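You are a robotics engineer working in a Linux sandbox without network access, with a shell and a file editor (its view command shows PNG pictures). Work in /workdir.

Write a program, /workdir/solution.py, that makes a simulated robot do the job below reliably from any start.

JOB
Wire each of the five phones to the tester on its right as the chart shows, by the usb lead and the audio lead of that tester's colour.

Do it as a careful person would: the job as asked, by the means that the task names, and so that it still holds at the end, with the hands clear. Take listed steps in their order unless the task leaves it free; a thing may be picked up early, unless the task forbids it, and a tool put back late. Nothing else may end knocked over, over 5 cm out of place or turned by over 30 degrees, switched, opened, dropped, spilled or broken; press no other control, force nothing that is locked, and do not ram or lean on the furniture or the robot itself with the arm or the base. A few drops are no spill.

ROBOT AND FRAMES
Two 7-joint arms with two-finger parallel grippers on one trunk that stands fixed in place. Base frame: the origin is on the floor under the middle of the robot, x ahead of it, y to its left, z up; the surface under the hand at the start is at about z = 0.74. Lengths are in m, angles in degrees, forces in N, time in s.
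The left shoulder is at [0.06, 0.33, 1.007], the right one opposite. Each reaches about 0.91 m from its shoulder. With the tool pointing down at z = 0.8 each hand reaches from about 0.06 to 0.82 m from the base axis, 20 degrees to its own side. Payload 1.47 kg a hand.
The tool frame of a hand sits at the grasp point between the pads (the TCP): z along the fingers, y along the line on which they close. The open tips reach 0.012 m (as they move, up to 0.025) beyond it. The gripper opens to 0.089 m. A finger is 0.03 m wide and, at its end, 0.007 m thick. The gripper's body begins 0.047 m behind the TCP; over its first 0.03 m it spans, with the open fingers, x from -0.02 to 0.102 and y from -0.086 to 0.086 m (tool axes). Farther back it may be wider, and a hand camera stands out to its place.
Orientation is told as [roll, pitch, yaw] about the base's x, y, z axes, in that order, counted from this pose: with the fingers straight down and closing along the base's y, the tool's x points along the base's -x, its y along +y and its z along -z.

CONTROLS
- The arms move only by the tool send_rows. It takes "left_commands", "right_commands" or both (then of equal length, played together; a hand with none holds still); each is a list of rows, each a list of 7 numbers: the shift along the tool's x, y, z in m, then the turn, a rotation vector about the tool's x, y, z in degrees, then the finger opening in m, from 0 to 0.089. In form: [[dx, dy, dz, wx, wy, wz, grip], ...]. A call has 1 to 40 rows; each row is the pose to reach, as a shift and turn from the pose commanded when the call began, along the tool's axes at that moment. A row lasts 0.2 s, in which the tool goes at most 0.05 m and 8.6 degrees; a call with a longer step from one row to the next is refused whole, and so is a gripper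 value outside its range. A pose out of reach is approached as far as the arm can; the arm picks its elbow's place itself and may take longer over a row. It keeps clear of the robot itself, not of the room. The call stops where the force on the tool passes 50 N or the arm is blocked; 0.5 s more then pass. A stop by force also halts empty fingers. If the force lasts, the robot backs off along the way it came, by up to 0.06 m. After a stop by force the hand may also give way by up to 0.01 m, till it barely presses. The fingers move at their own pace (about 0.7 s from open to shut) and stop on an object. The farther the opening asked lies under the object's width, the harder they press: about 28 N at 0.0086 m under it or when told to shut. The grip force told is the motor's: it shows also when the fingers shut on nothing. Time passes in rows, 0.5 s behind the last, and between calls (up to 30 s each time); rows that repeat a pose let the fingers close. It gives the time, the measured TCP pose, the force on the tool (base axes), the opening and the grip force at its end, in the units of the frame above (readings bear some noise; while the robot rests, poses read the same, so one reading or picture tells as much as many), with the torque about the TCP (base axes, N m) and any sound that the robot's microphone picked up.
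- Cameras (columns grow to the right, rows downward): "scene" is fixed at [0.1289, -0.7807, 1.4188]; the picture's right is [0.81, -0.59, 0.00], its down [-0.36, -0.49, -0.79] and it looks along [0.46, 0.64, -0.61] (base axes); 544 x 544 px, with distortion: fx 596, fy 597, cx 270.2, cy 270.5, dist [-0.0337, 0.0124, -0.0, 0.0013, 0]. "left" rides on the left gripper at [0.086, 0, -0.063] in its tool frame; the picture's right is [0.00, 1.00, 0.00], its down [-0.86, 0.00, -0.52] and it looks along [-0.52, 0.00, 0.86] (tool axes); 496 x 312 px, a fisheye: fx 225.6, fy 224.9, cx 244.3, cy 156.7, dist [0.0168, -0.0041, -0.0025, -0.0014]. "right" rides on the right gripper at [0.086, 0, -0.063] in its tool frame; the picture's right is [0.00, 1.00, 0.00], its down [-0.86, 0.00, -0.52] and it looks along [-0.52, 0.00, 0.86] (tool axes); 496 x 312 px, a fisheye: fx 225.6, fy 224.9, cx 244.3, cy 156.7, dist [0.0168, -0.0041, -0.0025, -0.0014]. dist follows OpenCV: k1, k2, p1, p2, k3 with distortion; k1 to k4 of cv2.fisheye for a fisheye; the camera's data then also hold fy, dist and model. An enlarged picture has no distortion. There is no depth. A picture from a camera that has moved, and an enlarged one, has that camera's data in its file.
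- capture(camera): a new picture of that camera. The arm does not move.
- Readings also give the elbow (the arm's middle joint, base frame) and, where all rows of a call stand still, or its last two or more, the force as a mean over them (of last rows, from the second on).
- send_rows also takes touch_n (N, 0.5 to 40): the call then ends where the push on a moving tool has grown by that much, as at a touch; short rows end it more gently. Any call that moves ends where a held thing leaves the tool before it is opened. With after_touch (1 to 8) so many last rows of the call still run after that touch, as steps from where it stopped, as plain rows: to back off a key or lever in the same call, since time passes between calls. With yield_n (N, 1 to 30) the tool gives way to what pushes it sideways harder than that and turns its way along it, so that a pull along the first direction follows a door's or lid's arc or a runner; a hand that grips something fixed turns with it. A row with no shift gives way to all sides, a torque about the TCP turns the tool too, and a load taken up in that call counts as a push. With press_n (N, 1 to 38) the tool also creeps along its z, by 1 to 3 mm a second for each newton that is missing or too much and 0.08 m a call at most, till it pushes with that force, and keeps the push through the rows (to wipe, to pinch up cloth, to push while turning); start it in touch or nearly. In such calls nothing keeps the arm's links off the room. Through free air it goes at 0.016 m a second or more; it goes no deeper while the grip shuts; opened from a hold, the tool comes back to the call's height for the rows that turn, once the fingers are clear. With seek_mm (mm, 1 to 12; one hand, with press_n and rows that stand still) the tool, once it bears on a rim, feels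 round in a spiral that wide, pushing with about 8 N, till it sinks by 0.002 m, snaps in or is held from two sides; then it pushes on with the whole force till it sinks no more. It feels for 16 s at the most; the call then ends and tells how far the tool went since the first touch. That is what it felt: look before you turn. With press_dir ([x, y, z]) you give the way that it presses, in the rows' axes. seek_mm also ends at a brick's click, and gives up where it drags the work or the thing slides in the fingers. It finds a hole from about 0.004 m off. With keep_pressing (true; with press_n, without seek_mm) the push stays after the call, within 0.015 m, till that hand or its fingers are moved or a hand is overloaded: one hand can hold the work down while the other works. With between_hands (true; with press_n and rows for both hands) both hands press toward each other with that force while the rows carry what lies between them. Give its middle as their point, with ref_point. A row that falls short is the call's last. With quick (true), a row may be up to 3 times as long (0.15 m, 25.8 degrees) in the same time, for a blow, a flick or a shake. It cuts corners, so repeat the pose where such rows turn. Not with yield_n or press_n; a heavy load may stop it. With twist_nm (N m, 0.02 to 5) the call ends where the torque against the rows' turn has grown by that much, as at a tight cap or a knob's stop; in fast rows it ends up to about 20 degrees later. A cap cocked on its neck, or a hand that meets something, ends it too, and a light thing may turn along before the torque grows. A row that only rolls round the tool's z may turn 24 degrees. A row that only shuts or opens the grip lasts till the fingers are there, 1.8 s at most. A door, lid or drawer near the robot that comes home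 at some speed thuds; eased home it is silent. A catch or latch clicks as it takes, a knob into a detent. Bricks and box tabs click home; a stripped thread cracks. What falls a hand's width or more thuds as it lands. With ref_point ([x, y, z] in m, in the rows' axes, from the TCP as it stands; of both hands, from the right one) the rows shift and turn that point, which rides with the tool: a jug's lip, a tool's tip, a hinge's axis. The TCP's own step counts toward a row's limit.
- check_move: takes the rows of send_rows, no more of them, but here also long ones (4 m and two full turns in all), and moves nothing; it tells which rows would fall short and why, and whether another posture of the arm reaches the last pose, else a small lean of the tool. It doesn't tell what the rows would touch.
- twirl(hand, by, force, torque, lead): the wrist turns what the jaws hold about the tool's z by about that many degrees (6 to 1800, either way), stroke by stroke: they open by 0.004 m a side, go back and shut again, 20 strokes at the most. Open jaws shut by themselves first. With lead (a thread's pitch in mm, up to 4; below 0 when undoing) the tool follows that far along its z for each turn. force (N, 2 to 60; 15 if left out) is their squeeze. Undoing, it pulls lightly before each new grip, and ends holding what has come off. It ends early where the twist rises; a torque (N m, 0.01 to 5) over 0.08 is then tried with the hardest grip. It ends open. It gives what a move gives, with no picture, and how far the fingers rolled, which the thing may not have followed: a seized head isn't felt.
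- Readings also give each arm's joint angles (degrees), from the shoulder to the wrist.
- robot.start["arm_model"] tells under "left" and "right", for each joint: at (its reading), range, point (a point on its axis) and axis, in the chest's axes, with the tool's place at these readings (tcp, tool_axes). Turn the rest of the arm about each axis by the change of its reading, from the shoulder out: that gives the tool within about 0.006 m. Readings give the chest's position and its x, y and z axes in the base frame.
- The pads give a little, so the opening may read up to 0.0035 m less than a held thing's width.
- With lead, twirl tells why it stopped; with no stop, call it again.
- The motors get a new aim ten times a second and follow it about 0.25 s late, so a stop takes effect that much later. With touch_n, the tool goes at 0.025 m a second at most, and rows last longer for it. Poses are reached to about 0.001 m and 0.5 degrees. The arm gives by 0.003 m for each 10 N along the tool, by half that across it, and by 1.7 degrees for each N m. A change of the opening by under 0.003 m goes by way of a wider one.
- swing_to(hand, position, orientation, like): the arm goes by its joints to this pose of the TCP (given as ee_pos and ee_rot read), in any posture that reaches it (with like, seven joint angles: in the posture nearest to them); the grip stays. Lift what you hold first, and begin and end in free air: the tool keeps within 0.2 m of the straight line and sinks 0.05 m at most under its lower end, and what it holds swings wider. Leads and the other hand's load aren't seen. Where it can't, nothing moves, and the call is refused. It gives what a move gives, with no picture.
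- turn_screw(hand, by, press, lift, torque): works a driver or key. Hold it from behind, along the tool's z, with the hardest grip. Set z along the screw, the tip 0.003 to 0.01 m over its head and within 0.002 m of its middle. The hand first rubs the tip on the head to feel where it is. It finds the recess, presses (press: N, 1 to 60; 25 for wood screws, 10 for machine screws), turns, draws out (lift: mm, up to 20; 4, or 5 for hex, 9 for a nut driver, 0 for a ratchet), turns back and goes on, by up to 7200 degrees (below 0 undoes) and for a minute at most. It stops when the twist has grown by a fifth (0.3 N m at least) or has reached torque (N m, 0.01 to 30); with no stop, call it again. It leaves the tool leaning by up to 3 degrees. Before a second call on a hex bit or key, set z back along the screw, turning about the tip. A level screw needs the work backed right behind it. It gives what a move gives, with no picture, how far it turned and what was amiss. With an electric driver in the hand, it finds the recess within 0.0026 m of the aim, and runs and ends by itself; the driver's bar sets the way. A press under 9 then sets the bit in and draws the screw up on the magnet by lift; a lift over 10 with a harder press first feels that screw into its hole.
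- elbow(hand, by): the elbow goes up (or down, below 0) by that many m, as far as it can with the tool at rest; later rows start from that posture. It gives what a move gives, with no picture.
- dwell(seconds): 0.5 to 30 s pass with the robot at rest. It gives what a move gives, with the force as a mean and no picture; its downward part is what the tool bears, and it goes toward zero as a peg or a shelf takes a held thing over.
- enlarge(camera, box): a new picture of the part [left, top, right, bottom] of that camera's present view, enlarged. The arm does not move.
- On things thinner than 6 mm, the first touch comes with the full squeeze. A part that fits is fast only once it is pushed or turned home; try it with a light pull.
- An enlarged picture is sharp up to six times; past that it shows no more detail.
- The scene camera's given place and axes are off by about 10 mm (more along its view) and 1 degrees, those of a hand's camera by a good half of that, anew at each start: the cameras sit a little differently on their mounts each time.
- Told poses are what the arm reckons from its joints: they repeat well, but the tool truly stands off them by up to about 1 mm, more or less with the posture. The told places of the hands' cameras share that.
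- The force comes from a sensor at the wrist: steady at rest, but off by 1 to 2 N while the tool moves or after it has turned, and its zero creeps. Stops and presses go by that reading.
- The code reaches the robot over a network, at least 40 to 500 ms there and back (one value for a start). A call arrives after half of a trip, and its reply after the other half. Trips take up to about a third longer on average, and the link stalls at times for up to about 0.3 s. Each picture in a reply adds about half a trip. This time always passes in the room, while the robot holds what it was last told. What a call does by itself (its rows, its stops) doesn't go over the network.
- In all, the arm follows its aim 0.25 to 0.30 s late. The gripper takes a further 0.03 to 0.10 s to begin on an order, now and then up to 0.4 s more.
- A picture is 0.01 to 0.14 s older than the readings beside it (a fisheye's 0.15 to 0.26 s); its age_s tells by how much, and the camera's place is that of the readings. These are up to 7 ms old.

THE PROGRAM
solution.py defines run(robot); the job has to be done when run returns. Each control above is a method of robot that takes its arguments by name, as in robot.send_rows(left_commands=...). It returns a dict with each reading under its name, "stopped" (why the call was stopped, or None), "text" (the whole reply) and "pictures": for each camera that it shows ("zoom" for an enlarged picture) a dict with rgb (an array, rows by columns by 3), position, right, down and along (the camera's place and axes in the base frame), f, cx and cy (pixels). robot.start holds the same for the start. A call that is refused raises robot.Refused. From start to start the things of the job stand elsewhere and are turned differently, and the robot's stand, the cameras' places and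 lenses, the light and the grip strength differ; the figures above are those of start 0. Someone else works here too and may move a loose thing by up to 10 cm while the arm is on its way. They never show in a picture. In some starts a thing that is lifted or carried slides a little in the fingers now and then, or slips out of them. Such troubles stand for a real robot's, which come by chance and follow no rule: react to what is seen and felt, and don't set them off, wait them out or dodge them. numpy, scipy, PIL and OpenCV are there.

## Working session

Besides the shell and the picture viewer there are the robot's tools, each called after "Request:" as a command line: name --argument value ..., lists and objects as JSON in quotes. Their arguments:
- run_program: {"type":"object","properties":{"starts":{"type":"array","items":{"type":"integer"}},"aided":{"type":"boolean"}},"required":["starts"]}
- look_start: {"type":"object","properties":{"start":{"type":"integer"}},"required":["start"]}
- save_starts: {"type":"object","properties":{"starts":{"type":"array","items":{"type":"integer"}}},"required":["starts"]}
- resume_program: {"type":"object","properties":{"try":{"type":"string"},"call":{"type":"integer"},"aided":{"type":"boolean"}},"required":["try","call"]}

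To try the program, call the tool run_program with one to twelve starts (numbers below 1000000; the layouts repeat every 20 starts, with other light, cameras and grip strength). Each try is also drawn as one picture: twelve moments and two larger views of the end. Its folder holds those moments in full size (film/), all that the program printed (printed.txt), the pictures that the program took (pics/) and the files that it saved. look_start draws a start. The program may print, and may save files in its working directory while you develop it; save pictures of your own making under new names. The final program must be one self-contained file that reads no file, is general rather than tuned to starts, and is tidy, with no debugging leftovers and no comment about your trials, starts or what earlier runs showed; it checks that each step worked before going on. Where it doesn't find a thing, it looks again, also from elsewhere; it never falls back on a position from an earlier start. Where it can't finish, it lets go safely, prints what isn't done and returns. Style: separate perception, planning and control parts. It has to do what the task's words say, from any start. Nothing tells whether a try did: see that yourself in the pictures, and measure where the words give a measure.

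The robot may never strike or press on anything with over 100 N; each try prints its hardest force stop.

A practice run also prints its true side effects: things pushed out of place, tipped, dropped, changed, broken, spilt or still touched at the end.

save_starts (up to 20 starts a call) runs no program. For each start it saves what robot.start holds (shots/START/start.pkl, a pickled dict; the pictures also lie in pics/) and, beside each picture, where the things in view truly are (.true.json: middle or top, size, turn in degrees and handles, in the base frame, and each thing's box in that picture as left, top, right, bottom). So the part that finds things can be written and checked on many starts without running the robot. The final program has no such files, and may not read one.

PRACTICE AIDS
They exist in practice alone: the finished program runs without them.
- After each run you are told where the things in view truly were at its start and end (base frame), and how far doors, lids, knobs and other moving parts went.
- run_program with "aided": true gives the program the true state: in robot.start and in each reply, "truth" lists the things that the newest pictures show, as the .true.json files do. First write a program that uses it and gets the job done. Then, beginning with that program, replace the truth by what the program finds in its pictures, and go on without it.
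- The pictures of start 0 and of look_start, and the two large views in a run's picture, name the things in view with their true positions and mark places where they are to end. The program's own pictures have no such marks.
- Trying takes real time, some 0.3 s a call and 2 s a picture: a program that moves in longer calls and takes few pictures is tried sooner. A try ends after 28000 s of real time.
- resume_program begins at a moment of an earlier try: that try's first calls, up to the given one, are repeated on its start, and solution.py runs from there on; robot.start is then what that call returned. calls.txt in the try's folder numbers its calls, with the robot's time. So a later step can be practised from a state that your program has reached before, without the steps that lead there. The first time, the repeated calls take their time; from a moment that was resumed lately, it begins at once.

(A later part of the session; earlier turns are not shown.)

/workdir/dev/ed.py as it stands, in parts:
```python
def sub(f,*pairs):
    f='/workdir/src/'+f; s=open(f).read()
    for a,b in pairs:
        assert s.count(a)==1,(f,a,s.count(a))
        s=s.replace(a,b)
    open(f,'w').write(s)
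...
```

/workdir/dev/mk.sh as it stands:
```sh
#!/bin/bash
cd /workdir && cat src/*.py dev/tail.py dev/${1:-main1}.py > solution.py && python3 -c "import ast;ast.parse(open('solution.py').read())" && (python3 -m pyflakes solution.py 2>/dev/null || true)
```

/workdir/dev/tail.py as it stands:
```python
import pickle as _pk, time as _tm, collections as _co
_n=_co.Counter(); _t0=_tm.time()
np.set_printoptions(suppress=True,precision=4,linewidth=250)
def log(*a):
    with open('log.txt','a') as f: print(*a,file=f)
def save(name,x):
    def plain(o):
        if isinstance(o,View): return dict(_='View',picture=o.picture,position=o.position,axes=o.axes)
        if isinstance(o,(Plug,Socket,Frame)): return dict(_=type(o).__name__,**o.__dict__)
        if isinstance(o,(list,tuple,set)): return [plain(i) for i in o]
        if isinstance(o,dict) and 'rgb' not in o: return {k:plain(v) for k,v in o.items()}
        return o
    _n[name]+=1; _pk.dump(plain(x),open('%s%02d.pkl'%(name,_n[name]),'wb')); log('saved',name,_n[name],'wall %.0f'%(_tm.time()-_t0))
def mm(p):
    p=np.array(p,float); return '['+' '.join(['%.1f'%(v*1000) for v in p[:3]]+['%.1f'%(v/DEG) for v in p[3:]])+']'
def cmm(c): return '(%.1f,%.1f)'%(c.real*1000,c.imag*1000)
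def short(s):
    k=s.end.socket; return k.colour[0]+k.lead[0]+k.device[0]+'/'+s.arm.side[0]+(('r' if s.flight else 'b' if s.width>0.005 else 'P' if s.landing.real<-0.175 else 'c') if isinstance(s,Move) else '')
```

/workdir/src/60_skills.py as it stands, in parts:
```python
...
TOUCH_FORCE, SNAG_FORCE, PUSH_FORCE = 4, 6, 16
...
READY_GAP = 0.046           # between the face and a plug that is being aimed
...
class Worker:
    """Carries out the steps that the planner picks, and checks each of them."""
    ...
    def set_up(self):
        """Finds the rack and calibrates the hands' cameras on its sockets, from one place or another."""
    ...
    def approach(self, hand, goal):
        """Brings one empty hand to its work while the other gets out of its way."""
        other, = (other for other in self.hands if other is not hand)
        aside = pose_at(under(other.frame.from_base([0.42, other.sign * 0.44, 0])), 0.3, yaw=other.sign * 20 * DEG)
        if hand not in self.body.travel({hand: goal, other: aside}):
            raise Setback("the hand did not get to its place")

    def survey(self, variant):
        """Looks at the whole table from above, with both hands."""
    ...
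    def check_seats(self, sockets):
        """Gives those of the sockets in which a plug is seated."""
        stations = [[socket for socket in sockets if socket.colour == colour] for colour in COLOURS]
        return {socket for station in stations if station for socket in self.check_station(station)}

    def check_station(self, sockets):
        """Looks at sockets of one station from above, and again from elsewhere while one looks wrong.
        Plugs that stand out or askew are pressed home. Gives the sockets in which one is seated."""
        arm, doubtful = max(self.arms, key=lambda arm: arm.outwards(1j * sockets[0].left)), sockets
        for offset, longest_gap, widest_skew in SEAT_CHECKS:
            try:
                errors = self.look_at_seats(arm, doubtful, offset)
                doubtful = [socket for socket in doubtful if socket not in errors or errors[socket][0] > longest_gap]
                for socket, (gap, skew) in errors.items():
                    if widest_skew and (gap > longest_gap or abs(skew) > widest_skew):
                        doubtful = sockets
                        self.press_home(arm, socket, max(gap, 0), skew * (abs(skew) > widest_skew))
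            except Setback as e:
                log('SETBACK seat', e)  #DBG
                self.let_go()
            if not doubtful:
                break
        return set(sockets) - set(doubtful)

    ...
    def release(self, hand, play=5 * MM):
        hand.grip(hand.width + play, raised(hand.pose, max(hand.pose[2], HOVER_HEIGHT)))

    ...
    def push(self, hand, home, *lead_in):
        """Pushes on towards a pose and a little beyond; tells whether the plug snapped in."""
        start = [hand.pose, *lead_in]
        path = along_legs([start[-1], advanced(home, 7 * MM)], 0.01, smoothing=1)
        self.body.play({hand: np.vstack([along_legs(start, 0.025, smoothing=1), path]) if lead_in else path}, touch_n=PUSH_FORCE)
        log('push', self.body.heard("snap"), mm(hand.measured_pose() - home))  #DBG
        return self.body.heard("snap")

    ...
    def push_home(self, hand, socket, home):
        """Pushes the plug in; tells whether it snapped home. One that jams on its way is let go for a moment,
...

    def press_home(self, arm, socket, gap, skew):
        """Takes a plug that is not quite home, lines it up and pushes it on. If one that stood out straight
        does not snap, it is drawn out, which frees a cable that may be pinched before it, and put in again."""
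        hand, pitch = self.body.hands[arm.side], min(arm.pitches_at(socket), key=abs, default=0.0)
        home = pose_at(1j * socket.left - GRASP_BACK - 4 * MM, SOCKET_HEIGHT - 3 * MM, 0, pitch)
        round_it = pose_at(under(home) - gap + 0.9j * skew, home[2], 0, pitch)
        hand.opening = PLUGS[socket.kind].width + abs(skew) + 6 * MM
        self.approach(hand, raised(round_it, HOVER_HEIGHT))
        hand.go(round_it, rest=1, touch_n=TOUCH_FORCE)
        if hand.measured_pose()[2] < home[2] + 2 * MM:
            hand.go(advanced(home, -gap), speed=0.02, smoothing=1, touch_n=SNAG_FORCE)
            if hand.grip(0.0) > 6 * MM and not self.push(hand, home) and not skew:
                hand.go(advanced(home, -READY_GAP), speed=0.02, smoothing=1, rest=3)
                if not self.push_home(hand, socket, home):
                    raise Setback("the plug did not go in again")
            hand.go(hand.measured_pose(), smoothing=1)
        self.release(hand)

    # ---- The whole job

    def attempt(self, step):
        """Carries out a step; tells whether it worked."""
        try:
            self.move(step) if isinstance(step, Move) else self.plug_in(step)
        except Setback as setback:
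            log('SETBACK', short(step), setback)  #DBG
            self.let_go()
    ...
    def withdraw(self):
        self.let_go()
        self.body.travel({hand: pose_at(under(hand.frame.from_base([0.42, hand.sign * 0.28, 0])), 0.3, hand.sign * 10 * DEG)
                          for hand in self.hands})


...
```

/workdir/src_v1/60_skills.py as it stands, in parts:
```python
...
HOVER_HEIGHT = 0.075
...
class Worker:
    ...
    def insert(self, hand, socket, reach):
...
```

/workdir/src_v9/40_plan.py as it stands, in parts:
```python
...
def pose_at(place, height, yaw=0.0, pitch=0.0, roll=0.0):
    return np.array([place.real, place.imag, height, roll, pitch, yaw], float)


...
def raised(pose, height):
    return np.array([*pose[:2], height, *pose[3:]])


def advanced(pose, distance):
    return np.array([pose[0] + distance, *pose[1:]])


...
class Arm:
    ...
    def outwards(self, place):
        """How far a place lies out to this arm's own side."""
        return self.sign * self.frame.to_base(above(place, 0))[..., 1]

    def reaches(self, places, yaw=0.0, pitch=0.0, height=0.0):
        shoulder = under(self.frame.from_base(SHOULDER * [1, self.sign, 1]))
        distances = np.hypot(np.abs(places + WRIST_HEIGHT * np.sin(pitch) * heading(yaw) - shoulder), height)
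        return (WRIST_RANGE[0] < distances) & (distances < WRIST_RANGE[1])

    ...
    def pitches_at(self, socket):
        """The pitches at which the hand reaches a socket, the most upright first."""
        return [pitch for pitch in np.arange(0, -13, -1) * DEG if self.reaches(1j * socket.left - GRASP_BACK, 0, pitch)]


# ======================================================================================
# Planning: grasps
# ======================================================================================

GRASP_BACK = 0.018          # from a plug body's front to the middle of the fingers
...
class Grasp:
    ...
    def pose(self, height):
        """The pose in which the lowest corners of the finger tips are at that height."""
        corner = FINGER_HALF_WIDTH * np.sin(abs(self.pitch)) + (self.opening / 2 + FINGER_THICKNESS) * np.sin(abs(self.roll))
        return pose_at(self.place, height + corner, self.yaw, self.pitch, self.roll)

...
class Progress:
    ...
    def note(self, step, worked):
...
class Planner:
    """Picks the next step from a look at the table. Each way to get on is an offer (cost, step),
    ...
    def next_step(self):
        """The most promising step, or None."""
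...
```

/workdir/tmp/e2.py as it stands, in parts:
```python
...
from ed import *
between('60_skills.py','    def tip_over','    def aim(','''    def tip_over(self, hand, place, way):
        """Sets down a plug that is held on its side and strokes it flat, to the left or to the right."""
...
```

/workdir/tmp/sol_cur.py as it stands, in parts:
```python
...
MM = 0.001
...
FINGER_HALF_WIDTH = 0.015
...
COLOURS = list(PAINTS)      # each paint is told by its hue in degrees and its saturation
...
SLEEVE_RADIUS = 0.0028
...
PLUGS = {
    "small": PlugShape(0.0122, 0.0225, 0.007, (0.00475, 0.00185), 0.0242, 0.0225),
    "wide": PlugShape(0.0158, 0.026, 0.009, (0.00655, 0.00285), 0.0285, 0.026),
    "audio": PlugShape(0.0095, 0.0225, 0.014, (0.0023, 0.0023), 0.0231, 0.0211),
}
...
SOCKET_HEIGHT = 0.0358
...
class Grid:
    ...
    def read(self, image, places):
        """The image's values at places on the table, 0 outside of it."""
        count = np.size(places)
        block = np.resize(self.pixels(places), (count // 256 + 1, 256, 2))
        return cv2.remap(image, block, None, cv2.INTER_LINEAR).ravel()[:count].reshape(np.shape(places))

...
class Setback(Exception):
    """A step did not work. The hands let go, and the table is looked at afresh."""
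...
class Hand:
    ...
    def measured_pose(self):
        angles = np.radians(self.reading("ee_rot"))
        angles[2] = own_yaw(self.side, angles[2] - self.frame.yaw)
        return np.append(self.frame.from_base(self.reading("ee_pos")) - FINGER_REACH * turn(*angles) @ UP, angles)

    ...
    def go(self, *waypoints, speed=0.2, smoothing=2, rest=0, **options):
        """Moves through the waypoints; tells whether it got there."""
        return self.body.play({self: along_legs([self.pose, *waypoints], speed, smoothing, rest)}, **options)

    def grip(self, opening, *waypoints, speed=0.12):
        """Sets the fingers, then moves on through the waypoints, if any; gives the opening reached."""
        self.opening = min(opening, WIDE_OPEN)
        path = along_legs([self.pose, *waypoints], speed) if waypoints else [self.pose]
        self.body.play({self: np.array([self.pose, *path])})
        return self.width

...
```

```bash
cd /workdir && cat src/40_plan.py | tail -n +331; cat dev/t_cov.py; cat dev/main1.py; cat dev/an.py
```

```text
            record.setbacks.append((step.end.socket, step.arm.side))
        elif worked:
            record.landings.append(step.landing)
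            record.setbacks.clear()
        else:
            record.failed_grasps.append(step.grasp.place)


def nearness(places, spots, radius=0.012):
    """About 1 for each of the spots that lies at a place, fading with the distance."""
    return sum(np.exp(-np.abs((places - spot) / radius) ** 2) for spot in spots)


def cheapest(offers):
    return min(offers, key=lambda offer: offer[0], default=NO_OFFER)


def remembered(method):
    """Keeps the answers of a planner's method, for as long as that planner lives."""
    def answer(planner, *arguments):
        if (method, arguments) not in planner.answers:
            planner.answers[method, arguments] = method(planner, *arguments)
        return planner.answers[method, arguments]
    return answer


class Planner:
    """Picks the next step from a look at the table. Each way to get on is an offer (cost, step),
    whose cost stands for the risk that it fails or leaves things worse than they are."""

    def __init__(self, table, progress, arms):
        self.table, self.progress, self.records, self.arms = table, progress, progress.records, arms
        self.leads = [lead for colour in COLOURS for lead in table.leads(colour, progress.sockets, progress.seated)]
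        self.room, self.answers = Room(table, progress.seated), {}

    def next_step(self):
        """The most promising step, or None."""
        offers = [(cost - URGENCY * lead.half_wired, step) for lead in self.leads if self.may_try(lead)
                  for cost, step in self.offers(lead) if cost < np.inf]
        log('leads', [(l.key[0][0] + l.key[1][0], [e.plug and (cmm(e.plug.middle), round(e.plug.yaw / DEG)) for e in l.ends]) for l in self.leads if self.records[l.key].steps or not l.whole])  #DBG
        log('offers', ' '.join('%s:%.1f' % (getattr(o[1], 'why', '') + short(o[1]), o[0]) for o in sorted(offers, key=lambda o: o[0])[:12]))  #DBG
        step = cheapest(offers)[1]
        if isinstance(step, PlugIn):
            lead = next(lead for lead in self.leads if step.end in lead.ends)
            step.refuge = LANDING_PLACES[np.argmin(self.plug_landings(lead, step.end) + 100 * ~step.arm.reaches(LANDING_PLACES))]
        return step

    def may_try(self, lead):
        return self.records[lead.key].steps < STEPS_PER_LEAD

    def others(self, lead):
        return [other for other in self.leads if other is not lead]

    @remembered
    def room_without(self, lead):
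        return Room(self.table, self.progress.seated, lead)

    def mouths_of(self, lead):
        return 1j * np.array([socket.left for socket in self.progress.sockets if socket.key == lead.key])

    def offers(self, lead):
        """Yields the offers for a lead: to plug it in from where it lies, to carry it to its
        station first, or to lay one of its plugs where it is easier to take."""
        mouths, is_loose = self.mouths_of(lead), not lead.half_wired

        def harms(swept):
            return {other: burden(lead, other) + max(swept * sweeping(lead, mouths, other), is_loose * covering(lead, mouths, other))
                    for other in self.others(lead)}

        direct = cheapest(self.plug_ins(lead))
        yield self.with_way_cleared(direct, harms(6 * is_loose), lead)
        if is_loose:
            yield self.with_way_cleared(cheapest(self.relays(lead, self.landings_at_station(lead))), harms(0), lead)
        if direct[0] > FAIR_RISK:
            yield self.with_way_cleared(cheapest(self.shifts(lead)), harms(6), lead)

    def with_way_cleared(self, offer, harms, *served):
        """Adds to an offer the harm that each other lead does to it, or, if it is less, the cost of
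        getting that lead out of the way of those served; that step then comes first."""
        cost, step = offer
        clearings = []
        for other, harm in harms.items():
            risk, clearing = self.clearing(other, *served) if step and harm > 3 and len(served) < 3 else NO_OFFER
            risk = min(risk, 4 + CLEARING_SHARE * risk)
            if risk < harm:
                clearings.append((risk, clearing))
            cost += min(harm, risk)
        if clearings and len(served) == 1:  #DBG
            first = replace(cheapest(clearings)[1]); first.why = '%s(%.0f)<' % (short(step), offer[0]); return cost, first  #DBG
        return cost, cheapest(clearings)[1] or step

    @remembered
    def clearing(self, lead, *served):
        """The offer to get a lead out of the way of the leads served."""
        if lead.half_wired or not self.may_try(lead):
            return NO_OFFER
        offer = cheapest([*self.relays(lead, self.landings_aside(lead, served)), self.parking(lead)])
        return self.with_way_cleared(offer, {other: burden(lead, other) for other in self.others(lead)}, *served, lead)

    # ---- Plugging in

    def plug_ins(self, lead):
        """Yields the offers to plug in an end of a lead from where it lies."""
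        for end, arm in product(lead.ends, self.arms):
            hold = end.plug and arm.way_to_hold(end.plug, end.socket)
            cost, grasp = plug_grasp(end.plug, hold[0], self.room) if hold else NO_OFFER
            if grasp is None:
                continue
            step = PlugIn(arm, end)
            cost += (8 * lead.is_covered_at(end.plug) + self.records[lead.key].doubt(step) - 6 * hold[1]
                     + 4 * abs(wrap(hold[0] - end.plug.yaw)) + 5 * max(-arm.outwards(1j * end.socket.left), 0))
            yield cost + sum(self.risk_to_other_end(lead, end, other) for other in lead.ends if other is not end), step

    def risk_to_other_end(self, lead, end, other):
        """The other plug stays where it is and turns away, the more the farther the lead has to go."""
        if other.plug is None:
            return 10
        start, rest = end.plug.middle, other.plug.middle
        way = 1j * end.socket.left - 0.06 - start
        passes_it = ((rest - start) / way).real > 0 and (way.imag > 0) == (rest.imag > start.imag) and abs(way.imag) > 0.02
        travel = (end.socket.left + other.socket.left - start.imag - rest.imag) / 2
        plugs = [plug.middle for colour in COLOURS for plug in self.table.plugs(colour) if plug not in (end.plug, other.plug)]
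        return (min(plug_grasp(other.plug, other.plug.yaw, self.room)[0], 9) / 1.5 + 7 * lead.is_covered_at(other.plug)
                + 4 * nearness(rest, plugs, 0.03) + 3 * passes_it + min(np.square(travel / 0.045), 7)
                + 10 * self.on_other_loops(lead, np.array([rest])))

    def on_other_loops(self, lead, places):
        """From 0 to 1, how far any of the places (last axis) lie among the cables that hang from other stations."""
        return reduce(np.maximum, (intrusion(places - 1j * socket.left, -LOOP_REACH - 0.01, 0.05, 0.03)
                                   for socket in self.progress.seated if socket.colour != lead.colour), 0)

    # ---- The costs of laying things down on each of the LANDING_PLACES

    def landings(self, lead, plug_lefts):
        """For plugs at these offsets from each place."""
        bodies = [LANDING_PLACES[:, None] + lattice(np.arange(-0.024, 0.021, 0.004), [left]) for left in plug_lefts]
        return sum(map(self.room_without(lead).crowding, bodies)) + 3 * nearness(LANDING_PLACES, self.records[lead.key].landings)

    def plug_landings(self, lead, end):
        """For one plug, which should lie before its socket and away from its lead's other plug."""
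        others = [plug.middle for plug in lead.plugs if plug is not end.plug]
        return (self.landings(lead, [0]) + np.abs((LANDING_PLACES + 0.08 - 1j * end.socket.left) / 0.09) ** 2
                + 20 * nearness(LANDING_PLACES, others, 0.03) + 30 * self.on_other_loops(lead, LANDING_PLACES[:, None]))

    def lead_landings(self, lead, cost_on):
        """For a whole lead; cost_on tells the cost of lying on another loose one."""
        return self.landings(lead, LANDING_LEFTS) + sum(
            cost_on(other) * intrusion(other.course[::6] - LANDING_PLACES[:, None], -0.175, 0.035, 0.06)
            for other in self.others(lead))

    def landings_at_station(self, lead):
        """For a lead that is to be plugged in next. Little is gained if it was laid down there before."""
        best = self.mouths_of(lead).mean() - 0.08
        return (self.lead_landings(lead, lambda other: 8) + np.abs((LANDING_PLACES - best) / 0.05) ** 2
                + 10 * nearness(best, self.records[lead.key].landings, 0.12)
                + 30 * self.on_other_loops(lead, LANDING_PLACES[:, None] + lattice([0], LANDING_LEFTS)))

    def landings_aside(self, lead, served):
        """For a lead that has to wait: its bend should be free to take, and no work be left at the stations there."""
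        bends = LANDING_PLACES[:, None] - LANDING_LENGTH + lattice([-0.004, 0.004], np.arange(-0.015, 0.016, 0.005))
        home = self.mouths_of(lead).mean()
        costs = (self.lead_landings(lead, lambda other: 20 if other in served else 4) + 5 * self.room_without(lead).crowding(bends)
                 + np.abs(LANDING_PLACES.imag - home.imag) / 0.15)
        costs += 6 * ~np.any([arm.reaches(bends[:, 0]) & arm.flies_over(home - 0.1) for arm in self.arms], axis=0)
        for colour, middle in {other.colour: self.mouths_of(other).mean() for other in self.leads}.items():
            cost = 60 if colour == served[0].colour else 3 * (colour != lead.colour)
            costs += cost * intrusion(LANDING_PLACES[:, None] - middle, -1, 1, 0.14)
        return costs

    # ---- Moving a lead

    def relays(self, lead, landings):
        """Yields the offers to lift a lead by its very middle, which frees it from the others, and to lay
        it down on top of them. Lifted elsewhere, it would kink."""
        end = next(end for end in lead.ends if end.path is not None)
        middle = (len(end.path) - 1) / 2 if lead.whole else CABLE_LENGTH / 2 / TRACE_STEP
        lift_off = self.lift_off(lead)
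        touch_downs, bends = LANDING_PLACES + HANG_LENGTH - LANDING_LENGTH, LANDING_PLACES - LANDING_LENGTH
        indices = [index for index in range(int(middle) - 1, int(middle) + 3) if end.path[index].real > TABLE_FRONT - OVERHANG]
        grasps = list(cable_grasps(end.path, indices, self.room_without(lead)))
        for arm in (arm for arm in self.arms if arm.flies_over(lift_off)):
            in_reach = arm.flies_over(touch_downs) & arm.reaches(bends - 0.005) & (bends.real > TABLE_FRONT + 0.01)
            costs = np.where(in_reach, landings / 2 + 10 * np.maximum(-arm.outwards(bends), 0), np.inf)
            best = costs.argmin()
            for cost, index, grasp in grasps:
                piece = end.path[index - 8:index + 9]
                lean = arm.lean_at(grasp.place)
                yaw = arm.sign * (15 * DEG + (arm.sign * grasp.yaw - 15 * DEG) % np.pi)
                opens_ahead = arm.sign * ((piece.mean() - grasp.place) / heading(yaw)).imag < 0
                if lean is None or (lean > 7 * DEG and grasp.place.real > TABLE_FRONT) or not opens_ahead:
                    continue
                grasp = replace(grasp, yaw=yaw, **leaning(yaw, lean))
                yield (2 + cost + abs(index - middle) + 3 * (not lead.whole) + 12 * lean + costs[best]
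                       + 10 * max(-arm.outwards(grasp.place), 0) + self.records[lead.key].weariness(grasp),
                       Move(arm, end, grasp, 2 * CABLE_RADIUS, piece, LANDING_PLACES[best],
                            *self.relay_way(grasp, lift_off, touch_downs[best], arm.sign * np.pi / 2)))

    def lift_off(self, lead):
        """The place over which a lead is raised: that of its plugs, or else well behind the cables that may lie
        on it, so that it slips out from under them. Pulled up round one, it would kink."""
        plugs = np.mean([plug.middle for plug in lead.plugs])
        covered = lead.covered.size or any(
            socket.colour == lead.colour and intrusion(lead.course - 1j * socket.left, -LOOP_REACH, 0.05, 0.06)
            for socket in self.progress.seated)
        return complex(min(plugs.real, -0.25 if covered else -0.08), plugs.imag)

    @staticmethod
    def relay_way(grasp, lift_off, touch_down, last_yaw):
        """The way up and the flight of a lead held by its middle: it rises and sinks in arcs round its plugs."""
        angles = np.linspace(0, np.pi / 2, 7)
        arc = list(zip(np.cos(angles), np.sin(angles)))
        rise = [pose_at(lift_off + (grasp.place - lift_off) * cos, HANG_LENGTH * sin, grasp.yaw, roll=grasp.roll * cos)
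                for cos, sin in arc[1:]]
        descent = [pose_at(touch_down - HANG_LENGTH * sin, max(HANG_LENGTH * cos, DRAG_HEIGHT), last_yaw) for cos, sin in arc]
        return [*rise, raised(rise[-1], FLIGHT_HEIGHT)], [raised(descent[0], FLIGHT_HEIGHT), *descent]

    @remembered
    def parking(self, lead):
        """The offer to drag a lead backwards by one leg, till its plugs lie beyond the reach of the loops."""
        return cheapest(offer for end in lead.ends for offer in self.drags(lead, end)) if len(lead.plugs) == 2 else NO_OFFER

    def drags(self, lead, end):
        """A lead that is dragged keeps its shape, and swings round behind the fingers as a trailer does."""
        room, pivot = self.room_without(lead), end.path[24]
        bodies = np.array([plug.at(lattice(np.arange(-0.04, 0.021, 0.005), [-0.005, 0.005])) for plug in lead.plugs])
        fronts = np.array([plug.front for plug in lead.plugs])
        goals = lattice(list(PARKING_LINES), np.arange(-0.1, 0.101, 0.01))
        shifts = np.minimum(goals.real - fronts.real.max(), -0.01) + 1j * goals.imag
        swings = wrap(np.angle(-shifts) - np.angle(end.plug.middle - pivot)) * (1 - np.exp(-np.abs(shifts) / 0.11))
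        shifts += goals.real - (pivot + shifts[:, None] + np.outer(heading(swings), fronts - pivot)).real.max(axis=1)
        costs = np.square(shifts.imag / 0.06) + 2 * np.abs(swings) + [PARKING_LINES[line] for line in goals.real]
        for share, weight in [(0.5, 0.2), (0.75, 0.3), (1, 0.6)]:
            moved = pivot + share * shifts[:, None, None] + heading(share * swings)[:, None, None] * (bodies - pivot)
            costs += weight * room.crowding(moved).sum(axis=1)
        costs += room.crowding(moved.mean(axis=1) - 0.08 * heading(end.plug.yaw + swings)[:, None]) / 3
        costs += 100 * (shifts.real > -0.01)
        for (cost, index, grasp), arm in product(cable_grasps(end.path, range(14, 33), self.room), self.arms):
            targets = pivot + shifts + heading(swings) * (grasp.place - pivot)
            fair = costs + 8 * (arm.outwards(targets) < 0) + 100 * ((arm.outwards(targets) < -0.08) | ~arm.reaches(targets, 0, STEEPEST_LEAN))
            best, yaw = fair.argmin(), wrap(grasp.yaw)
            flip = max((arm.flip_for(grasp.place, yaw + swing) for swing in (0, swings[best])), key=abs)
            leans = arm.lean_at(grasp.place), arm.lean_at(targets[best])
            if None in leans or (flip and max(leans) > 8 * DEG):
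                continue
            first, last = np.cos(flip) * np.array(leans)
            way = [pose_at(grasp.place, DRAG_HEIGHT, yaw + flip, first), pose_at(targets[best], DRAG_HEIGHT, yaw + flip + swings[best], last)]
            yield (7 + cost + np.square((index - 26) / 8) + 8 * sum(leans) + abs(flip) / 3 + fair[best] + self.records[lead.key].weariness(grasp),
                   Move(arm, end, replace(grasp, yaw=yaw + flip, pitch=first), 2 * CABLE_RADIUS,
                        end.path[index - 8:index + 9], fronts.mean() + shifts[best], way))

    def shifts(self, lead):
        """Yields the offers to lay one end down so that it points at the rack. It is held by the plug, or
        else by the cable behind it, and then first drawn out backwards."""
        for end in (end for end in lead.ends if end.path is not None):
            landings = self.plug_landings(lead, end) + 4 * (not lead.half_wired)
            for (cost, grasp, width, to_plug, piece), arm in product(self.grasps_near_plug(lead, end), self.arms):
                targets = LANDING_PLACES - to_plug
                costs = landings + np.where(arm.reaches(targets), np.abs(targets - grasp.place) / 0.1, np.inf)
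                if not arm.reaches(grasp.place):
                    continue
                best, yaw, flip = costs.argmin(), wrap(grasp.yaw), arm.flip_for(grasp.place, grasp.yaw)
                height, drawn = (CARRY_HEIGHT, 0) if width > 2 * CABLE_RADIUS else (DRAG_HEIGHT, 0.03)
                overturn = arm.sign * 20 * DEG * bool(flip)
                way = [pose_at(grasp.place - drawn * heading(yaw), height, yaw + flip), pose_at(targets[best], height, flip + overturn)]
                yield (cost + costs[best] / 2 + 2 * self.records[lead.key].weariness(grasp),
                       Move(arm, end, replace(grasp, yaw=yaw + flip), width, piece, LANDING_PLACES[best], way))

    def grasps_near_plug(self, lead, end):
        """Yields the cost, the grasp, the width of what it takes, its distance from the plug and the piece of lead round it."""
        plug, path = end.plug, end.path
        for cost, index, grasp in cable_grasps(path, range(5, 24), self.room):
            yield 6.5 + cost + 0.25 * index, grasp, 2 * CABLE_RADIUS, 0.02 + index * TRACE_STEP, path[max(index - 8, 0):index + 9]
        cost, grasp = plug_grasp(plug, plug.yaw, self.room) if plug and not lead.is_covered_at(plug) else NO_OFFER
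        if grasp:
            piece = np.append(np.linspace(plug.middle, plug.tail, 5), path[1:6])
            yield 4 + cost, grasp, PLUGS[plug.kind].width, abs(plug.middle - grasp.place), piece


# executed moves of covered leads
import sys; sys.path.insert(0,'dev')
from t_plan import *
import re
def one(a):
    run,n,name=a; m.log=lambda *x:0
    t,seated=table_of(run,n); so=sockets_of(COLOURS)
    leads=[l for c in COLOURS for l in t.leads(c,so,seated)]; nm=lambda l:l.key[0][0]+l.key[1][0]
    l=next((l for l in leads if nm(l)==name[:2]),None)
    if l is None: return None
    ov=[o for o in leads if o is not l and burden(l,o)==13]
    if not ov: return None
    return run,n,name,[(nm(o),burden(o,l)) for o in ov],l.course.mean(),l.covered,np.concatenate([o.covered for o in ov])
if __name__=='__main__':
    from multiprocessing import Pool
    jobs=[]
    for d in [d for a in sys.argv[1:] for d in sorted(glob.glob('runs/'+a))]:
        for line in open(d+'/log.txt'):
            if line.startswith('saved survey'): n=int(line.split()[2])
            if line.startswith('move') and line.split()[1][-1] in 'rP': jobs.append((d[5:],n,line.split()[1]))
    R=[r for r in Pool(2).map(one,jobs,chunksize=3) if r]
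    pickle.dump(R,open('tmp/cov.pkl','wb')); print(len(jobs))
    for r in R: print(r[0][9:],*r[1:4],end=' | ')
import os
_run=run
def run(robot):
    try: _run(robot)
    finally:
        L=open('log.txt').read().split('\n')
        print('wall %.0f cpu %.0f'%(_tm.time()-_t0,_tm.process_time()),'moves',sum(l.startswith('move') for l in L),'seeks',sum(l.startswith('seek') for l in L),'setbacks',sum(l.startswith('SETBACK') for l in L))
# compact story of a run: one line per irregular step
import sys,re,glob
SH={'lead is caught or has slipped':'CAUGHT','fingers did not get just that lead':'MISS','fingers did not get just the plug':'MISS','lead is no longer where it was':'GONE','plug is no longer where it was':'GONE','fingers did not get down to the table':'HIGH','plug did not go in':'NOTIN','plug cannot be taken as it lies':'NOROOM','plug lay on its side':'SIDE','lead has slipped':'SLIP'}
mx=int(sys.argv[1]) if sys.argv[1].isdigit() else 99
for run in sorted(r for a in sys.argv[1:] for r in glob.glob('/workdir/runs/'+a)):
    out=[]; last=''
    for l in open(f'{run}/log.txt'):
        l=l.strip(); p=l.split()
        if l.startswith('saved'):
            last=p[1][0]+p[2]
            if p[1]=='survey': out.append(['s'+p[2]])
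        elif not out: continue
        elif l.startswith('offers'): out[-1].append('%.0f'%float(p[1].split(':')[1]) if len(p)>1 else 'NONE')
        elif l.startswith('move'): out[-1].append(f'{p[1]}')
        elif l.startswith('close'): out[-1].append(f'{p[1]}')
        elif l.startswith('grasp') and 'PART' in l: out[-1].append('p'+p[-1])
        elif l.startswith('POP'): out[-1].append('POP')
        elif l.startswith('held'):
            d=float(re.search(r'droop (\S+)',l)[1])
            if abs(d)>=5: out[-1].append(f'DROOP{d:.0f}')
        elif l.startswith('push') or l.startswith('seek'):
            if not(p[1]=='True' and p[0]=='push'): out[-1].append(f'{p[0].upper()}-{p[1][0]}{p[2]}]')
        elif l.startswith('SETBACK'):
            t=' '.join(p[3:] if p[2]=='the' else p[2:]); out[-1].append('!'+SH.get(t,t))
        elif l.startswith('gaps') and re.search(r'None|\((\'\w+\'), (np.float\d+\()?(1\.[3-9]|[2-9])',l): out[-1].append('GAPS'+re.sub(r"np.float64|[(),'\[\]]",'',l[4:]))
    s='== '+run[14:]+':'
    for o in out[:mx]:
        if len(o)==3 and o[1]!='NONE' and float(o[1])<8: s+=' '+o[2]
        elif len(o)==4 and float(o[1])<8 and o[3][0]=='p': s+=' '+o[2]+'~'+o[3][1:]
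        else: s+=' ['+' '.join(o)+']'
    print(s)
```

```bash
cd /workdir && python3 - <<'E'
import sys; sys.path.insert(0,'dev')
from ed import *
import re
s=open('src/60_skills.py').read()
a=s.index("    def press_home("); b=s.index("    # ---- The whole job")
new='''    def reach_round(self, hand, pose, opening):
        """Brings open fingers down round a plug that is in its socket; tells whether they got there."""
        hand.opening = opening
        self.approach(hand, raised(pose, HOVER_HEIGHT))
        hand.go(pose, rest=1, touch_n=TOUCH_FORCE)
        return hand.measured_pose()[2] < pose[2] + 2 * MM

    def straighten(self, arm, socket, gap, skew):
        """Lines up a plug that sits askew, by pinching its sleeve."""
        hand = self.body.hands[arm.side]
        in_line = arm.pose_before(socket, PLUGS[socket.kind].seated_length + gap + FINGER_HALF_WIDTH + 3 * MM)
        if self.reach_round(hand, in_line + [0, 1.4 * skew, 0, 0, 0, 0], 2 * SLEEVE_RADIUS + 7 * MM):
            hand.go(in_line, speed=0.02, smoothing=1, touch_n=SNAG_FORCE)
            hand.grip(0.0)
        self.release(hand, 7 * MM)

    def press_home(self, arm, socket, gap):
        """Takes a plug that is not quite home and pushes it on. If it does not snap, it is drawn out,
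        which frees a cable that may be pinched before it, and put in again."""
        hand, home = self.body.hands[arm.side], arm.pose_before(socket, GRASP_BACK + 4 * MM)
        if self.reach_round(hand, advanced(home, -gap), PLUGS[socket.kind].width + 6 * MM):
            if hand.grip(0.0) > 6 * MM and not self.push(hand, home):
                hand.go(advanced(home, -READY_GAP), speed=0.02, smoothing=1, rest=3)
                if not self.push_home(hand, socket, home):
                    raise Setback("the plug did not go in again")
            hand.go(hand.measured_pose(), smoothing=1)
        self.release(hand)

'''
open('src/60_skills.py','w').write(s[:a]+new+s[b:])
sub('60_skills.py',('''                for socket, (gap, skew) in errors.items():
                    if widest_skew and (gap > longest_gap or abs(skew) > widest_skew):
                        doubtful = sockets
                        self.press_home(arm, socket, max(gap, 0), skew * (abs(skew) > widest_skew))
''','''                for socket, (gap, skew) in errors.items() if widest_skew else []:
                    if abs(skew) > widest_skew:
                        doubtful = sockets
                        self.straighten(arm, socket, max(gap, 0), skew)
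                    elif gap > longest_gap:
                        doubtful = sockets
                        self.press_home(arm, socket, gap)
'''))
sub('40_plan.py',('''if self.reaches(1j * socket.left - GRASP_BACK, 0, pitch)]
''','''if self.reaches(1j * socket.left - GRASP_BACK, 0, pitch)]

    def pose_before(self, socket, distance):
        """The pose in which the fingers lie beside a plug in a socket, with their middle that far from the face."""
        return pose_at(1j * socket.left - distance, SOCKET_HEIGHT - 3 * MM, 0, min(self.pitches_at(socket), key=abs, default=0.0))
'''))
E
cat > dev/main_skew.py <<'E'
def run(robot):
    w=Worker(robot); w.set_up()
    for _ in range(14):
        step=Planner(w.survey(0),w.progress,w.arms).next_step(); w.progress.note(step,w.attempt(step))
        full=[c for c in COLOURS if sum(s.colour==c for s in w.progress.seated)==4]
        if full: break
    st=[s for s in w.progress.sockets if s.colour==full[0]]
    arm=max(w.arms,key=lambda a:a.outwards(1j*st[0].left)); h=w.body.hands[arm.side]
    for k,way,far in [(1,-1,0.022),(0,1,0.011),(1,1,0.016),(3,1,0.015),(0,-1,0.011),(2,-1,0.013)]:
        s=st[k]; h.opening=0.001
        p=pose_at(-0.052+1j*(s.left-way*0.012),0.027)
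        w.approach(h,raised(p,HOVER_HEIGHT)); h.go(p,touch_n=4)
        h.go(pose_at(-0.052+1j*(s.left+way*(far-0.008)),0.027),speed=0.02,touch_n=6); h.go(raised(h.pose,HOVER_HEIGHT))
        log('SKEWED',s.kind,way,far)
        print(s.kind,way,len(w.check_seats(st)),end='; ')
    w.withdraw()
    raise RuntimeError("end of test")
E
sed -i '/raise RuntimeError/d' dev/main_skew.py; dev/mk.sh main_skew
```

```text
(no output)
```

Request:
run_program --starts '[139,150,123]'

```text
start 139: the program ran to its end; ended at 614 s after 316 calls; force stops 0; side effects: none; picture: runs/032_start139/film.png
truly, at the start (base frame, m): red charging lead middle [0.559, 0.168, 0.742]; red small usb plug middle [0.659, 0.175, 0.744], turned -98.0 degrees; red wide usb plug middle [0.652, 0.134, 0.744], turned -98.0 degrees; red audio lead middle [0.57, 0.265, 0.742]; red audio plug middle [0.656, 0.325, 0.744], turned -90.0 degrees; red audio plug middle [0.656, 0.283, 0.744], turned -90.0 degrees; yellow charging lead middle [0.461, 0.287, 0.742]; yellow small usb plug middle [0.553, 0.325, 0.744], turned -79.0 degrees; yellow wide usb plug middle [0.56, 0.284, 0.744], turned -79.0 degrees; yellow audio lead middle [0.55, -0.038, 0.742]; yellow audio plug middle [0.648, -0.005, 0.744], turned -83.0 degrees; yellow audio plug middle [0.653, -0.046, 0.744], turned -83.0 degrees; green charging lead middle [0.467, -0.135, 0.742]; green small usb plug middle [0.567, -0.131, 0.744], turned -100.0 degrees; green wide usb plug middle [0.559, -0.173, 0.744], turned -100.0 degrees; green audio lead middle [0.542, 0.061, 0.742]
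truly, at the end (base frame, m): red charging lead middle [0.594, 0.28, 0.758]; red small usb plug middle [0.689, 0.306, 0.777], turned -90.0 degrees; red wide usb plug middle [0.689, 0.247, 0.775], turned -90.0 degrees; red audio lead middle [0.603, 0.253, 0.758]; red audio plug middle [0.693, 0.332, 0.776], turned -90.0 degrees; red audio plug middle [0.692, 0.215, 0.776], turned -90.0 degrees; yellow charging lead middle [0.469, 0.046, 0.743]; yellow small usb plug middle [0.568, 0.066, 0.744], turned -109.0 degrees; yellow wide usb plug middle [0.56, -0.007, 0.746], turned -93.0 degrees; yellow audio lead middle [0.55, -0.038, 0.742]; yellow audio plug middle [0.648, -0.005, 0.744], turned -83.0 degrees; yellow audio plug middle [0.653, -0.046, 0.744], turned -83.0 degrees; green charging lead middle [0.467, -0.135, 0.742]; green small usb plug middle [0.567, -0.131, 0.744], turned -100.0 degrees; green wide usb plug middle [0.559, -0.173, 0.744], turned -100.0 degrees; green audio lead middle [0.542, 0.061, 0.742]
wide -1 3; small 1 4; wide 1 3; audio 1 3; small -1 4; audio -1 4;

start 150: the program ran to its end; ended at 650 s after 308 calls; force stops 0; side effects: none; picture: runs/032_start150/film.png
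truly, at the start (base frame, m): red charging lead middle [0.412, 0.151, 0.742]; red small usb plug middle [0.509, 0.175, 0.744], turned -88.0 degrees; red wide usb plug middle [0.51, 0.133, 0.744], turned -88.0 degrees; red audio lead middle [0.506, 0.196, 0.742]; red audio plug middle [0.59, 0.23, 0.744], turned -59.0 degrees; red audio plug middle [0.612, 0.194, 0.744], turned -59.0 degrees; yellow charging lead middle [0.441, 0.313, 0.742]; yellow small usb plug middle [0.535, 0.346, 0.744], turned -82.0 degrees; yellow wide usb plug middle [0.54, 0.305, 0.744], turned -82.0 degrees; yellow audio lead middle [0.474, 0.015, 0.742]; yellow audio plug middle [0.577, 0.018, 0.744], turned -100.0 degrees; yellow audio plug middle [0.57, -0.023, 0.744], turned -100.0 degrees; green charging lead middle [0.492, -0.129, 0.742]; green small usb plug middle [0.59, -0.142, 0.744], turned -109.0 degrees; green wide usb plug middle [0.579, -0.182, 0.744], turned -109.0 degrees; green audio lead middle [0.48, 0.106, 0.742]
truly, at the end (base frame, m): red charging lead middle [0.412, 0.151, 0.742]; red small usb plug middle [0.509, 0.175, 0.744], turned -88.0 degrees; red wide usb plug middle [0.51, 0.133, 0.744], turned -88.0 degrees; red audio lead middle [0.506, 0.196, 0.742]; red audio plug middle [0.59, 0.23, 0.744], turned -59.0 degrees; red audio plug middle [0.612, 0.194, 0.744], turned -59.0 degrees; yellow charging lead middle [0.441, 0.313, 0.742]; yellow small usb plug middle [0.535, 0.346, 0.744], turned -82.0 degrees; yellow wide usb plug middle [0.54, 0.305, 0.744], turned -82.0 degrees; yellow audio lead middle [0.474, 0.015, 0.742]; yellow audio plug middle [0.577, 0.018, 0.744], turned -100.0 degrees; yellow audio plug middle [0.57, -0.023, 0.744], turned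 -100.0 degrees; green charging lead middle [0.492, -0.129, 0.742]; green small usb plug middle [0.59, -0.142, 0.744], turned -109.0 degrees; green wide usb plug middle [0.579, -0.182, 0.744], turned -109.0 degrees; green audio lead middle [0.48, 0.106, 0.742]
wide -1 4; small 1 3; wide 1 3; audio 1 4; small -1 4; audio -1 4;

start 123: the program ran to its end; ended at 780 s after 367 calls; force stops 0; side effects: none; picture: runs/032_start123/film.png
truly, at the start (base frame, m): red charging lead middle [0.355, 0.024, 0.742]; red small usb plug middle [0.441, 0.075, 0.744], turned -71.0 degrees; red wide usb plug middle [0.454, 0.035, 0.744], turned -71.0 degrees; red audio lead middle [0.406, 0.132, 0.742]; red audio plug middle [0.509, 0.141, 0.744], turned -97.0 degrees; red audio plug middle [0.504, 0.099, 0.744], turned -97.0 degrees; yellow charging lead middle [0.386, 0.235, 0.742]; yellow small usb plug middle [0.485, 0.248, 0.744], turned -94.0 degrees; yellow wide usb plug middle [0.482, 0.206, 0.744], turned -94.0 degrees; yellow audio lead middle [0.387, -0.119, 0.742]; yellow audio plug middle [0.486, -0.089, 0.744], turned -85.0 degrees; yellow audio plug middle [0.49, -0.13, 0.744], turned -85.0 degrees; green charging lead middle [0.326, -0.273, 0.742]; green small usb plug middle [0.42, -0.239, 0.744], turned -82.0 degrees; green wide usb plug middle [0.426, -0.28, 0.744], turned -82.0 degrees; green audio lead middle [0.362, -0.042, 0.742]
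truly, at the end (base frame, m): red charging lead middle [0.445, 0.178, 0.756]; red small usb plug middle [0.539, 0.206, 0.775], turned -90.0 degrees; red wide usb plug middle [0.539, 0.147, 0.775], turned -90.0 degrees; red audio lead middle [0.447, 0.171, 0.758]; red audio plug middle [0.543, 0.232, 0.776], turned -90.0 degrees; red audio plug middle [0.543, 0.115, 0.776], turned -90.0 degrees; yellow charging lead middle [0.229, 0.223, 0.735]; yellow small usb plug middle [0.329, 0.239, 0.744], turned -90.0 degrees; yellow wide usb plug middle [0.323, 0.199, 0.744], turned -91.0 degrees; yellow audio lead middle [0.387, -0.119, 0.742]; yellow audio plug middle [0.486, -0.089, 0.744], turned -85.0 degrees; yellow audio plug middle [0.49, -0.13, 0.744], turned -85.0 degrees; green charging lead middle [0.326, -0.273, 0.742]; green small usb plug middle [0.42, -0.239, 0.744], turned -82.0 degrees; green wide usb plug middle [0.426, -0.28, 0.744], turned -82.0 degrees; green audio lead middle [0.362, -0.043, 0.742]
wide -1 3; small 1 3; wide 1 3; audio 1 4; small -1 4; audio -1 4;
```

```bash
cd /workdir && dev/mk.sh && for s in 139 150 123; do echo "=== $s"; grep -n -E "SKEWED|gaps|push|SETBACK|POP|seek" runs/032_start$s/log.txt | sed -n '/SKEWED/,$p' | cut -c1-200 | tr -d "[]()'," ; done
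```

```text
=== 139
160:SKEWED wide -1 0.022
164:gaps red small 0.3/0.1 wide 1.3/-6.2 audio -0.0/0.1 audio -0.0/-0.2
174:gaps red small 0.2/0.2 wide 2.0/-5.0 audio 0.2/0.3 audio -0.8/0.2
184:gaps red small 0.1/0.1 wide 3.4/-5.8 audio -0.2/-0.0 audio 0.3/-0.1
194:gaps red small 0.3/-0.0 wide 2.8/-5.8 audio 0.2/-0.0 audio 0.2/-0.3
200:SKEWED small 1 0.011
204:gaps red small 0.8/4.4 wide 2.8/-5.6 audio -0.0/0.1 audio -0.0/-0.2
220:gaps red small 2.0/4.6 wide 3.0/-4.9 audio 0.5/0.1 audio -0.8/-0.2
236:gaps red small 3.4/0.8 wide 6.4/-0.2 audio -0.1/0.2 audio 0.6/0.0
242:push False -0.1 -0.4 0.9 -0.1 0.2 -0.1
245:push True -0.2 -0.2 0.4 -0.1 0.5 -0.1
254:push False -2.2 -0.5 1.1 0.1 0.5 -0.2
257:push True -2.3 -0.6 -0.3 -0.1 0.2 -0.3
264:gaps red small 1.0/0.2 wide 1.8/0.1 audio 0.2/0.2 audio 0.2/-0.1
270:SKEWED wide 1 0.016
274:gaps red small 0.8/0.3 wide -0.2/6.4 audio 0.2/0.2 audio 0.2/-0.2
284:gaps red small 1.0/0.2 wide 3.5/5.2 audio 0.2/0.0 audio -0.8/-0.1
294:gaps red small 0.6/0.3 wide 3.4/4.5 audio -0.4/0.2 audio 0.1/-0.0
304:gaps red small 0.7/0.1 wide 3.3/4.5 audio -0.0/-0.1 audio -0.0/-0.2
310:SKEWED audio 1 0.015
314:gaps red small 0.7/0.2 wide 3.3/4.4 audio -0.0/-0.0 audio 1.0/-0.5
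324:gaps red small 1.2/0.2 wide 4.5/2.7 audio 0.4/-0.0 audio 0.4/-0.3
334:gaps red small 0.6/0.2 wide 4.2/2.2 audio -0.4/0.0 audio 1.3/-0.5
344:gaps red small 0.7/0.1 wide 3.8/3.7 audio 0.2/-0.1 audio 1.2/-0.5
350:SKEWED small -1 0.011
354:gaps red small 2.2/-3.7 wide 3.3/3.5 audio -0.3/0.1 audio 0.7/-0.4
370:gaps red small 4.0/-0.2 wide 4.8/0.9 audio 0.2/0.2 audio 0.2/-0.2
376:push False -0.7 -0.3 0.8 -0.2 0.4 0.0
379:push True -0.6 -0.6 0.8 -0.1 -0.3 0.0
388:push False -1.2 -0.0 0.6 0.0 0.7 -0.2
391:push True -1.4 -0.3 0.1 0.0 -0.1 -0.1
398:gaps red small 0.8/0.2 wide 1.4/0.1 audio -0.2/0.3 audio 1.6/0.0
404:SKEWED audio -1 0.013
408:gaps red small -0.3/0.5 wide 0.8/0.0 audio 1.2/0.5 audio 1.0/-0.1
414:push False -0.1 -0.3 0.3 0.2 0.5 -0.2
417:push True 0.1 -0.1 -0.7 -0.2 0.0 -0.2
424:gaps red small 0.2/0.1 wide 1.5/0.1 audio 0.9/0.3 audio -2.6/0.1
=== 150
160:SKEWED wide -1 0.022
164:gaps purple small 0.1/0.1 wide 0.4/-6.6 audio 0.3/0.0 audio 0.3/-0.2
174:gaps purple small 0.3/0.1 wide 4.4/0.6 audio 0.5/0.3 audio -0.2/0.1
180:push False -1.2 0.3 0.2 0.0 0.3 0.2
183:push True -1.4 0.4 0.2 0.2 0.1 -0.0
190:gaps purple small 0.4/0.2 wide 1.2/-0.2 audio -0.1/0.1 audio 0.7/-0.0
196:SKEWED small 1 0.011
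200:gaps purple small 1.6/4.3 wide 0.6/-0.1 audio 0.3/0.2 audio 0.3/-0.1
210:gaps purple small 3.8/1.9 wide 1.1/0.1 audio 0.6/0.1 audio -0.2/0.1
220:gaps purple small 3.2/2.3 wide 1.5/-0.1 audio 0.2/0.0 audio 0.7/0.0
230:gaps purple small 3.3/1.8 wide 0.9/-0.4 audio 0.3/-0.1 audio 0.6/-0.2
236:SKEWED wide 1 0.016
240:gaps purple small 3.3/2.1 wide 0.9/6.4 audio 0.6/0.2 audio 0.6/0.1
256:gaps purple small 3.8/3.0 wide 3.4/5.8 audio 0.3/0.3 audio -0.5/0.2
272:gaps purple small 3.2/1.4 wide 3.0/4.6 audio -0.3/0.0 audio 0.4/-0.3
278:push False 0.4 0.4 0.3 0.3 0.6 0.2
281:push True 0.5 0.5 0.1 -0.2 0.0 -0.0
294:gaps purple small 0.6/-0.1 wide 3.9/1.9 audio 0.3/0.2 audio 0.6/-0.1
300:SKEWED audio 1 0.015
304:gaps purple small 0.6/0.1 wide 3.9/2.1 audio 0.1/0.4 audio 1.3/-0.2
316:push False 0.1 0.6 0.2 -0.2 0.1 0.1
319:push True 0.7 0.4 0.2 0.3 0.2 0.1
326:gaps purple small 1.0/-0.2 wide 4.6/2.1 audio 0.5/-0.0 audio 0.0/-0.2
336:gaps purple small 0.7/-0.0 wide 4.5/-0.1 audio -0.1/0.2 audio 0.7/-0.2
342:push False -1.3 0.3 0.4 -0.2 0.5 0.1
345:push True -1.0 0.3 0.2 0.1 0.1 0.2
352:gaps purple small 0.3/-0.1 wide 0.6/-0.3 audio 0.1/0.1 audio 0.3/-0.2
358:SKEWED small -1 0.011
362:gaps purple small 1.3/-4.7 wide 0.6/-0.1 audio 0.1/0.3 audio 0.6/-0.0
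372:gaps purple small 3.6/0.1 wide 0.9/0.0 audio 0.3/0.2 audio 0.1/0.1
378:push False -0.8 0.4 0.1 0.2 0.5 0.2
381:push True -0.6 0.7 -0.3 -0.1 0.4 0.4
388:gaps purple small 0.4/-0.4 wide 0.7/-0.3 audio -0.6/0.2 audio 0.1/-0.2
394:SKEWED audio -1 0.013
398:gaps purple small 0.9/-0.3 wide 0.9/-0.4 audio 2.1/0.2 audio 0.6/-0.2
404:push False -0.4 0.7 -0.4 0.2 0.6 0.1
407:push True 0.2 0.4 -0.2 -0.2 0.0 0.2
414:gaps purple small 1.3/-0.4 wide 1.1/-0.1 audio 0.8/-0.2 audio 0.0/-0.0
=== 123
227:SKEWED wide -1 0.022
231:gaps red small 0.1/0.2 wide 0.2/-6.1 audio 0.1/0.4 audio -0.1/0.0
241:gaps red small 0.3/-0.3 wide 1.4/-4.5 audio 0.3/0.0 audio -0.7/-0.2
251:gaps red small -0.0/0.1 wide 2.5/-3.8 audio -0.3/0.1 audio -0.0/-0.1
261:gaps red small 0.4/-0.2 wide 3.9/-0.4 audio 0.3/-0.1 audio 0.1/-0.2
267:SKEWED small 1 0.011
271:gaps red small 2.4/4.2 wide 3.7/-0.9 audio 0.4/-0.1 audio -0.1/-0.3
283:push False -0.5 -0.3 0.7 0.0 0.5 0.2
286:push True -0.5 -0.3 0.1 0.2 -0.4 0.0
293:gaps red small 4.3/3.5 wide 0.6/0.2 audio 0.3/0.2 audio -0.7/0.1
303:gaps red small 3.5/2.3 wide 1.0/-0.4 audio -0.0/-0.1 audio -0.0/-0.2
313:gaps red small 3.6/2.6 wide 0.4/-0.1 audio 0.3/0.2 audio -0.2/-0.1
319:SKEWED wide 1 0.016
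323:gaps red small 3.6/2.7 wide 1.9/6.3 audio 0.1/0.2 audio -0.2/-0.0
339:gaps red small 4.6/2.9 wide 3.1/6.1 audio 0.6/0.0 audio -0.7/0.1
355:gaps red small 3.5/2.0 wide 7.3/2.2 audio -0.3/0.1 audio -0.3/-0.1
361:push False 0.9 -0.1 0.6 0.1 0.3 -0.2
364:push True 1.1 -0.0 -1.2 0.0 0.5 -0.2
377:gaps red small 1.4/-0.2 wide 7.4/1.4 audio 0.3/-0.0 audio -0.2/-0.2
383:SKEWED audio 1 0.015
387:gaps red small 1.6/-0.3 wide 7.4/1.4 audio 0.6/-0.2 audio 1.6/-0.3
393:push False -0.7 0.1 -0.4 -0.1 0.3 -0.2
396:push True -0.6 -0.1 -0.1 0.0 0.1 0.2
405:push False -4.8 -0.3 -1.5 0.0 0.6 -0.2
408:push True -0.7 -0.3 0.9 0.0 0.1 -0.1
417:push False -0.2 -0.3 0.1 0.3 0.5 -0.1
420:push True -0.1 -0.1 0.3 0.3 0.5 0.0
427:gaps red small 0.6/-0.1 wide 0.9/0.2 audio 0.1/0.1 audio -1.2/-0.2
433:SKEWED small -1 0.011
437:gaps red small 2.6/-4.1 wide 0.9/-0.3 audio 0.3/-0.2 audio -0.2/-0.3
447:gaps red small 4.1/-0.5 wide 0.9/0.3 audio 0.6/0.0 audio -0.7/-0.0
453:push False -0.9 -0.1 -0.2 0.3 0.4 0.0
456:push True -1.0 0.0 -0.0 -0.1 -0.2 0.0
463:gaps red small 0.7/-0.3 wide 1.3/-0.2 audio -0.0/0.0 audio 0.2/-0.0
469:SKEWED audio -1 0.013
473:gaps red small 0.6/-0.3 wide 0.7/-0.3 audio 1.6/0.2 audio -0.2/-0.2
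479:push False 0.1 0.1 0.1 -0.1 0.1 -0.1
482:push True 0.0 -0.2 -0.1 0.1 -0.2 0.3
489:gaps red small 1.1/0.1 wide 1.1/0.3 audio 1.1/0.0 audio -0.7/0.2
```

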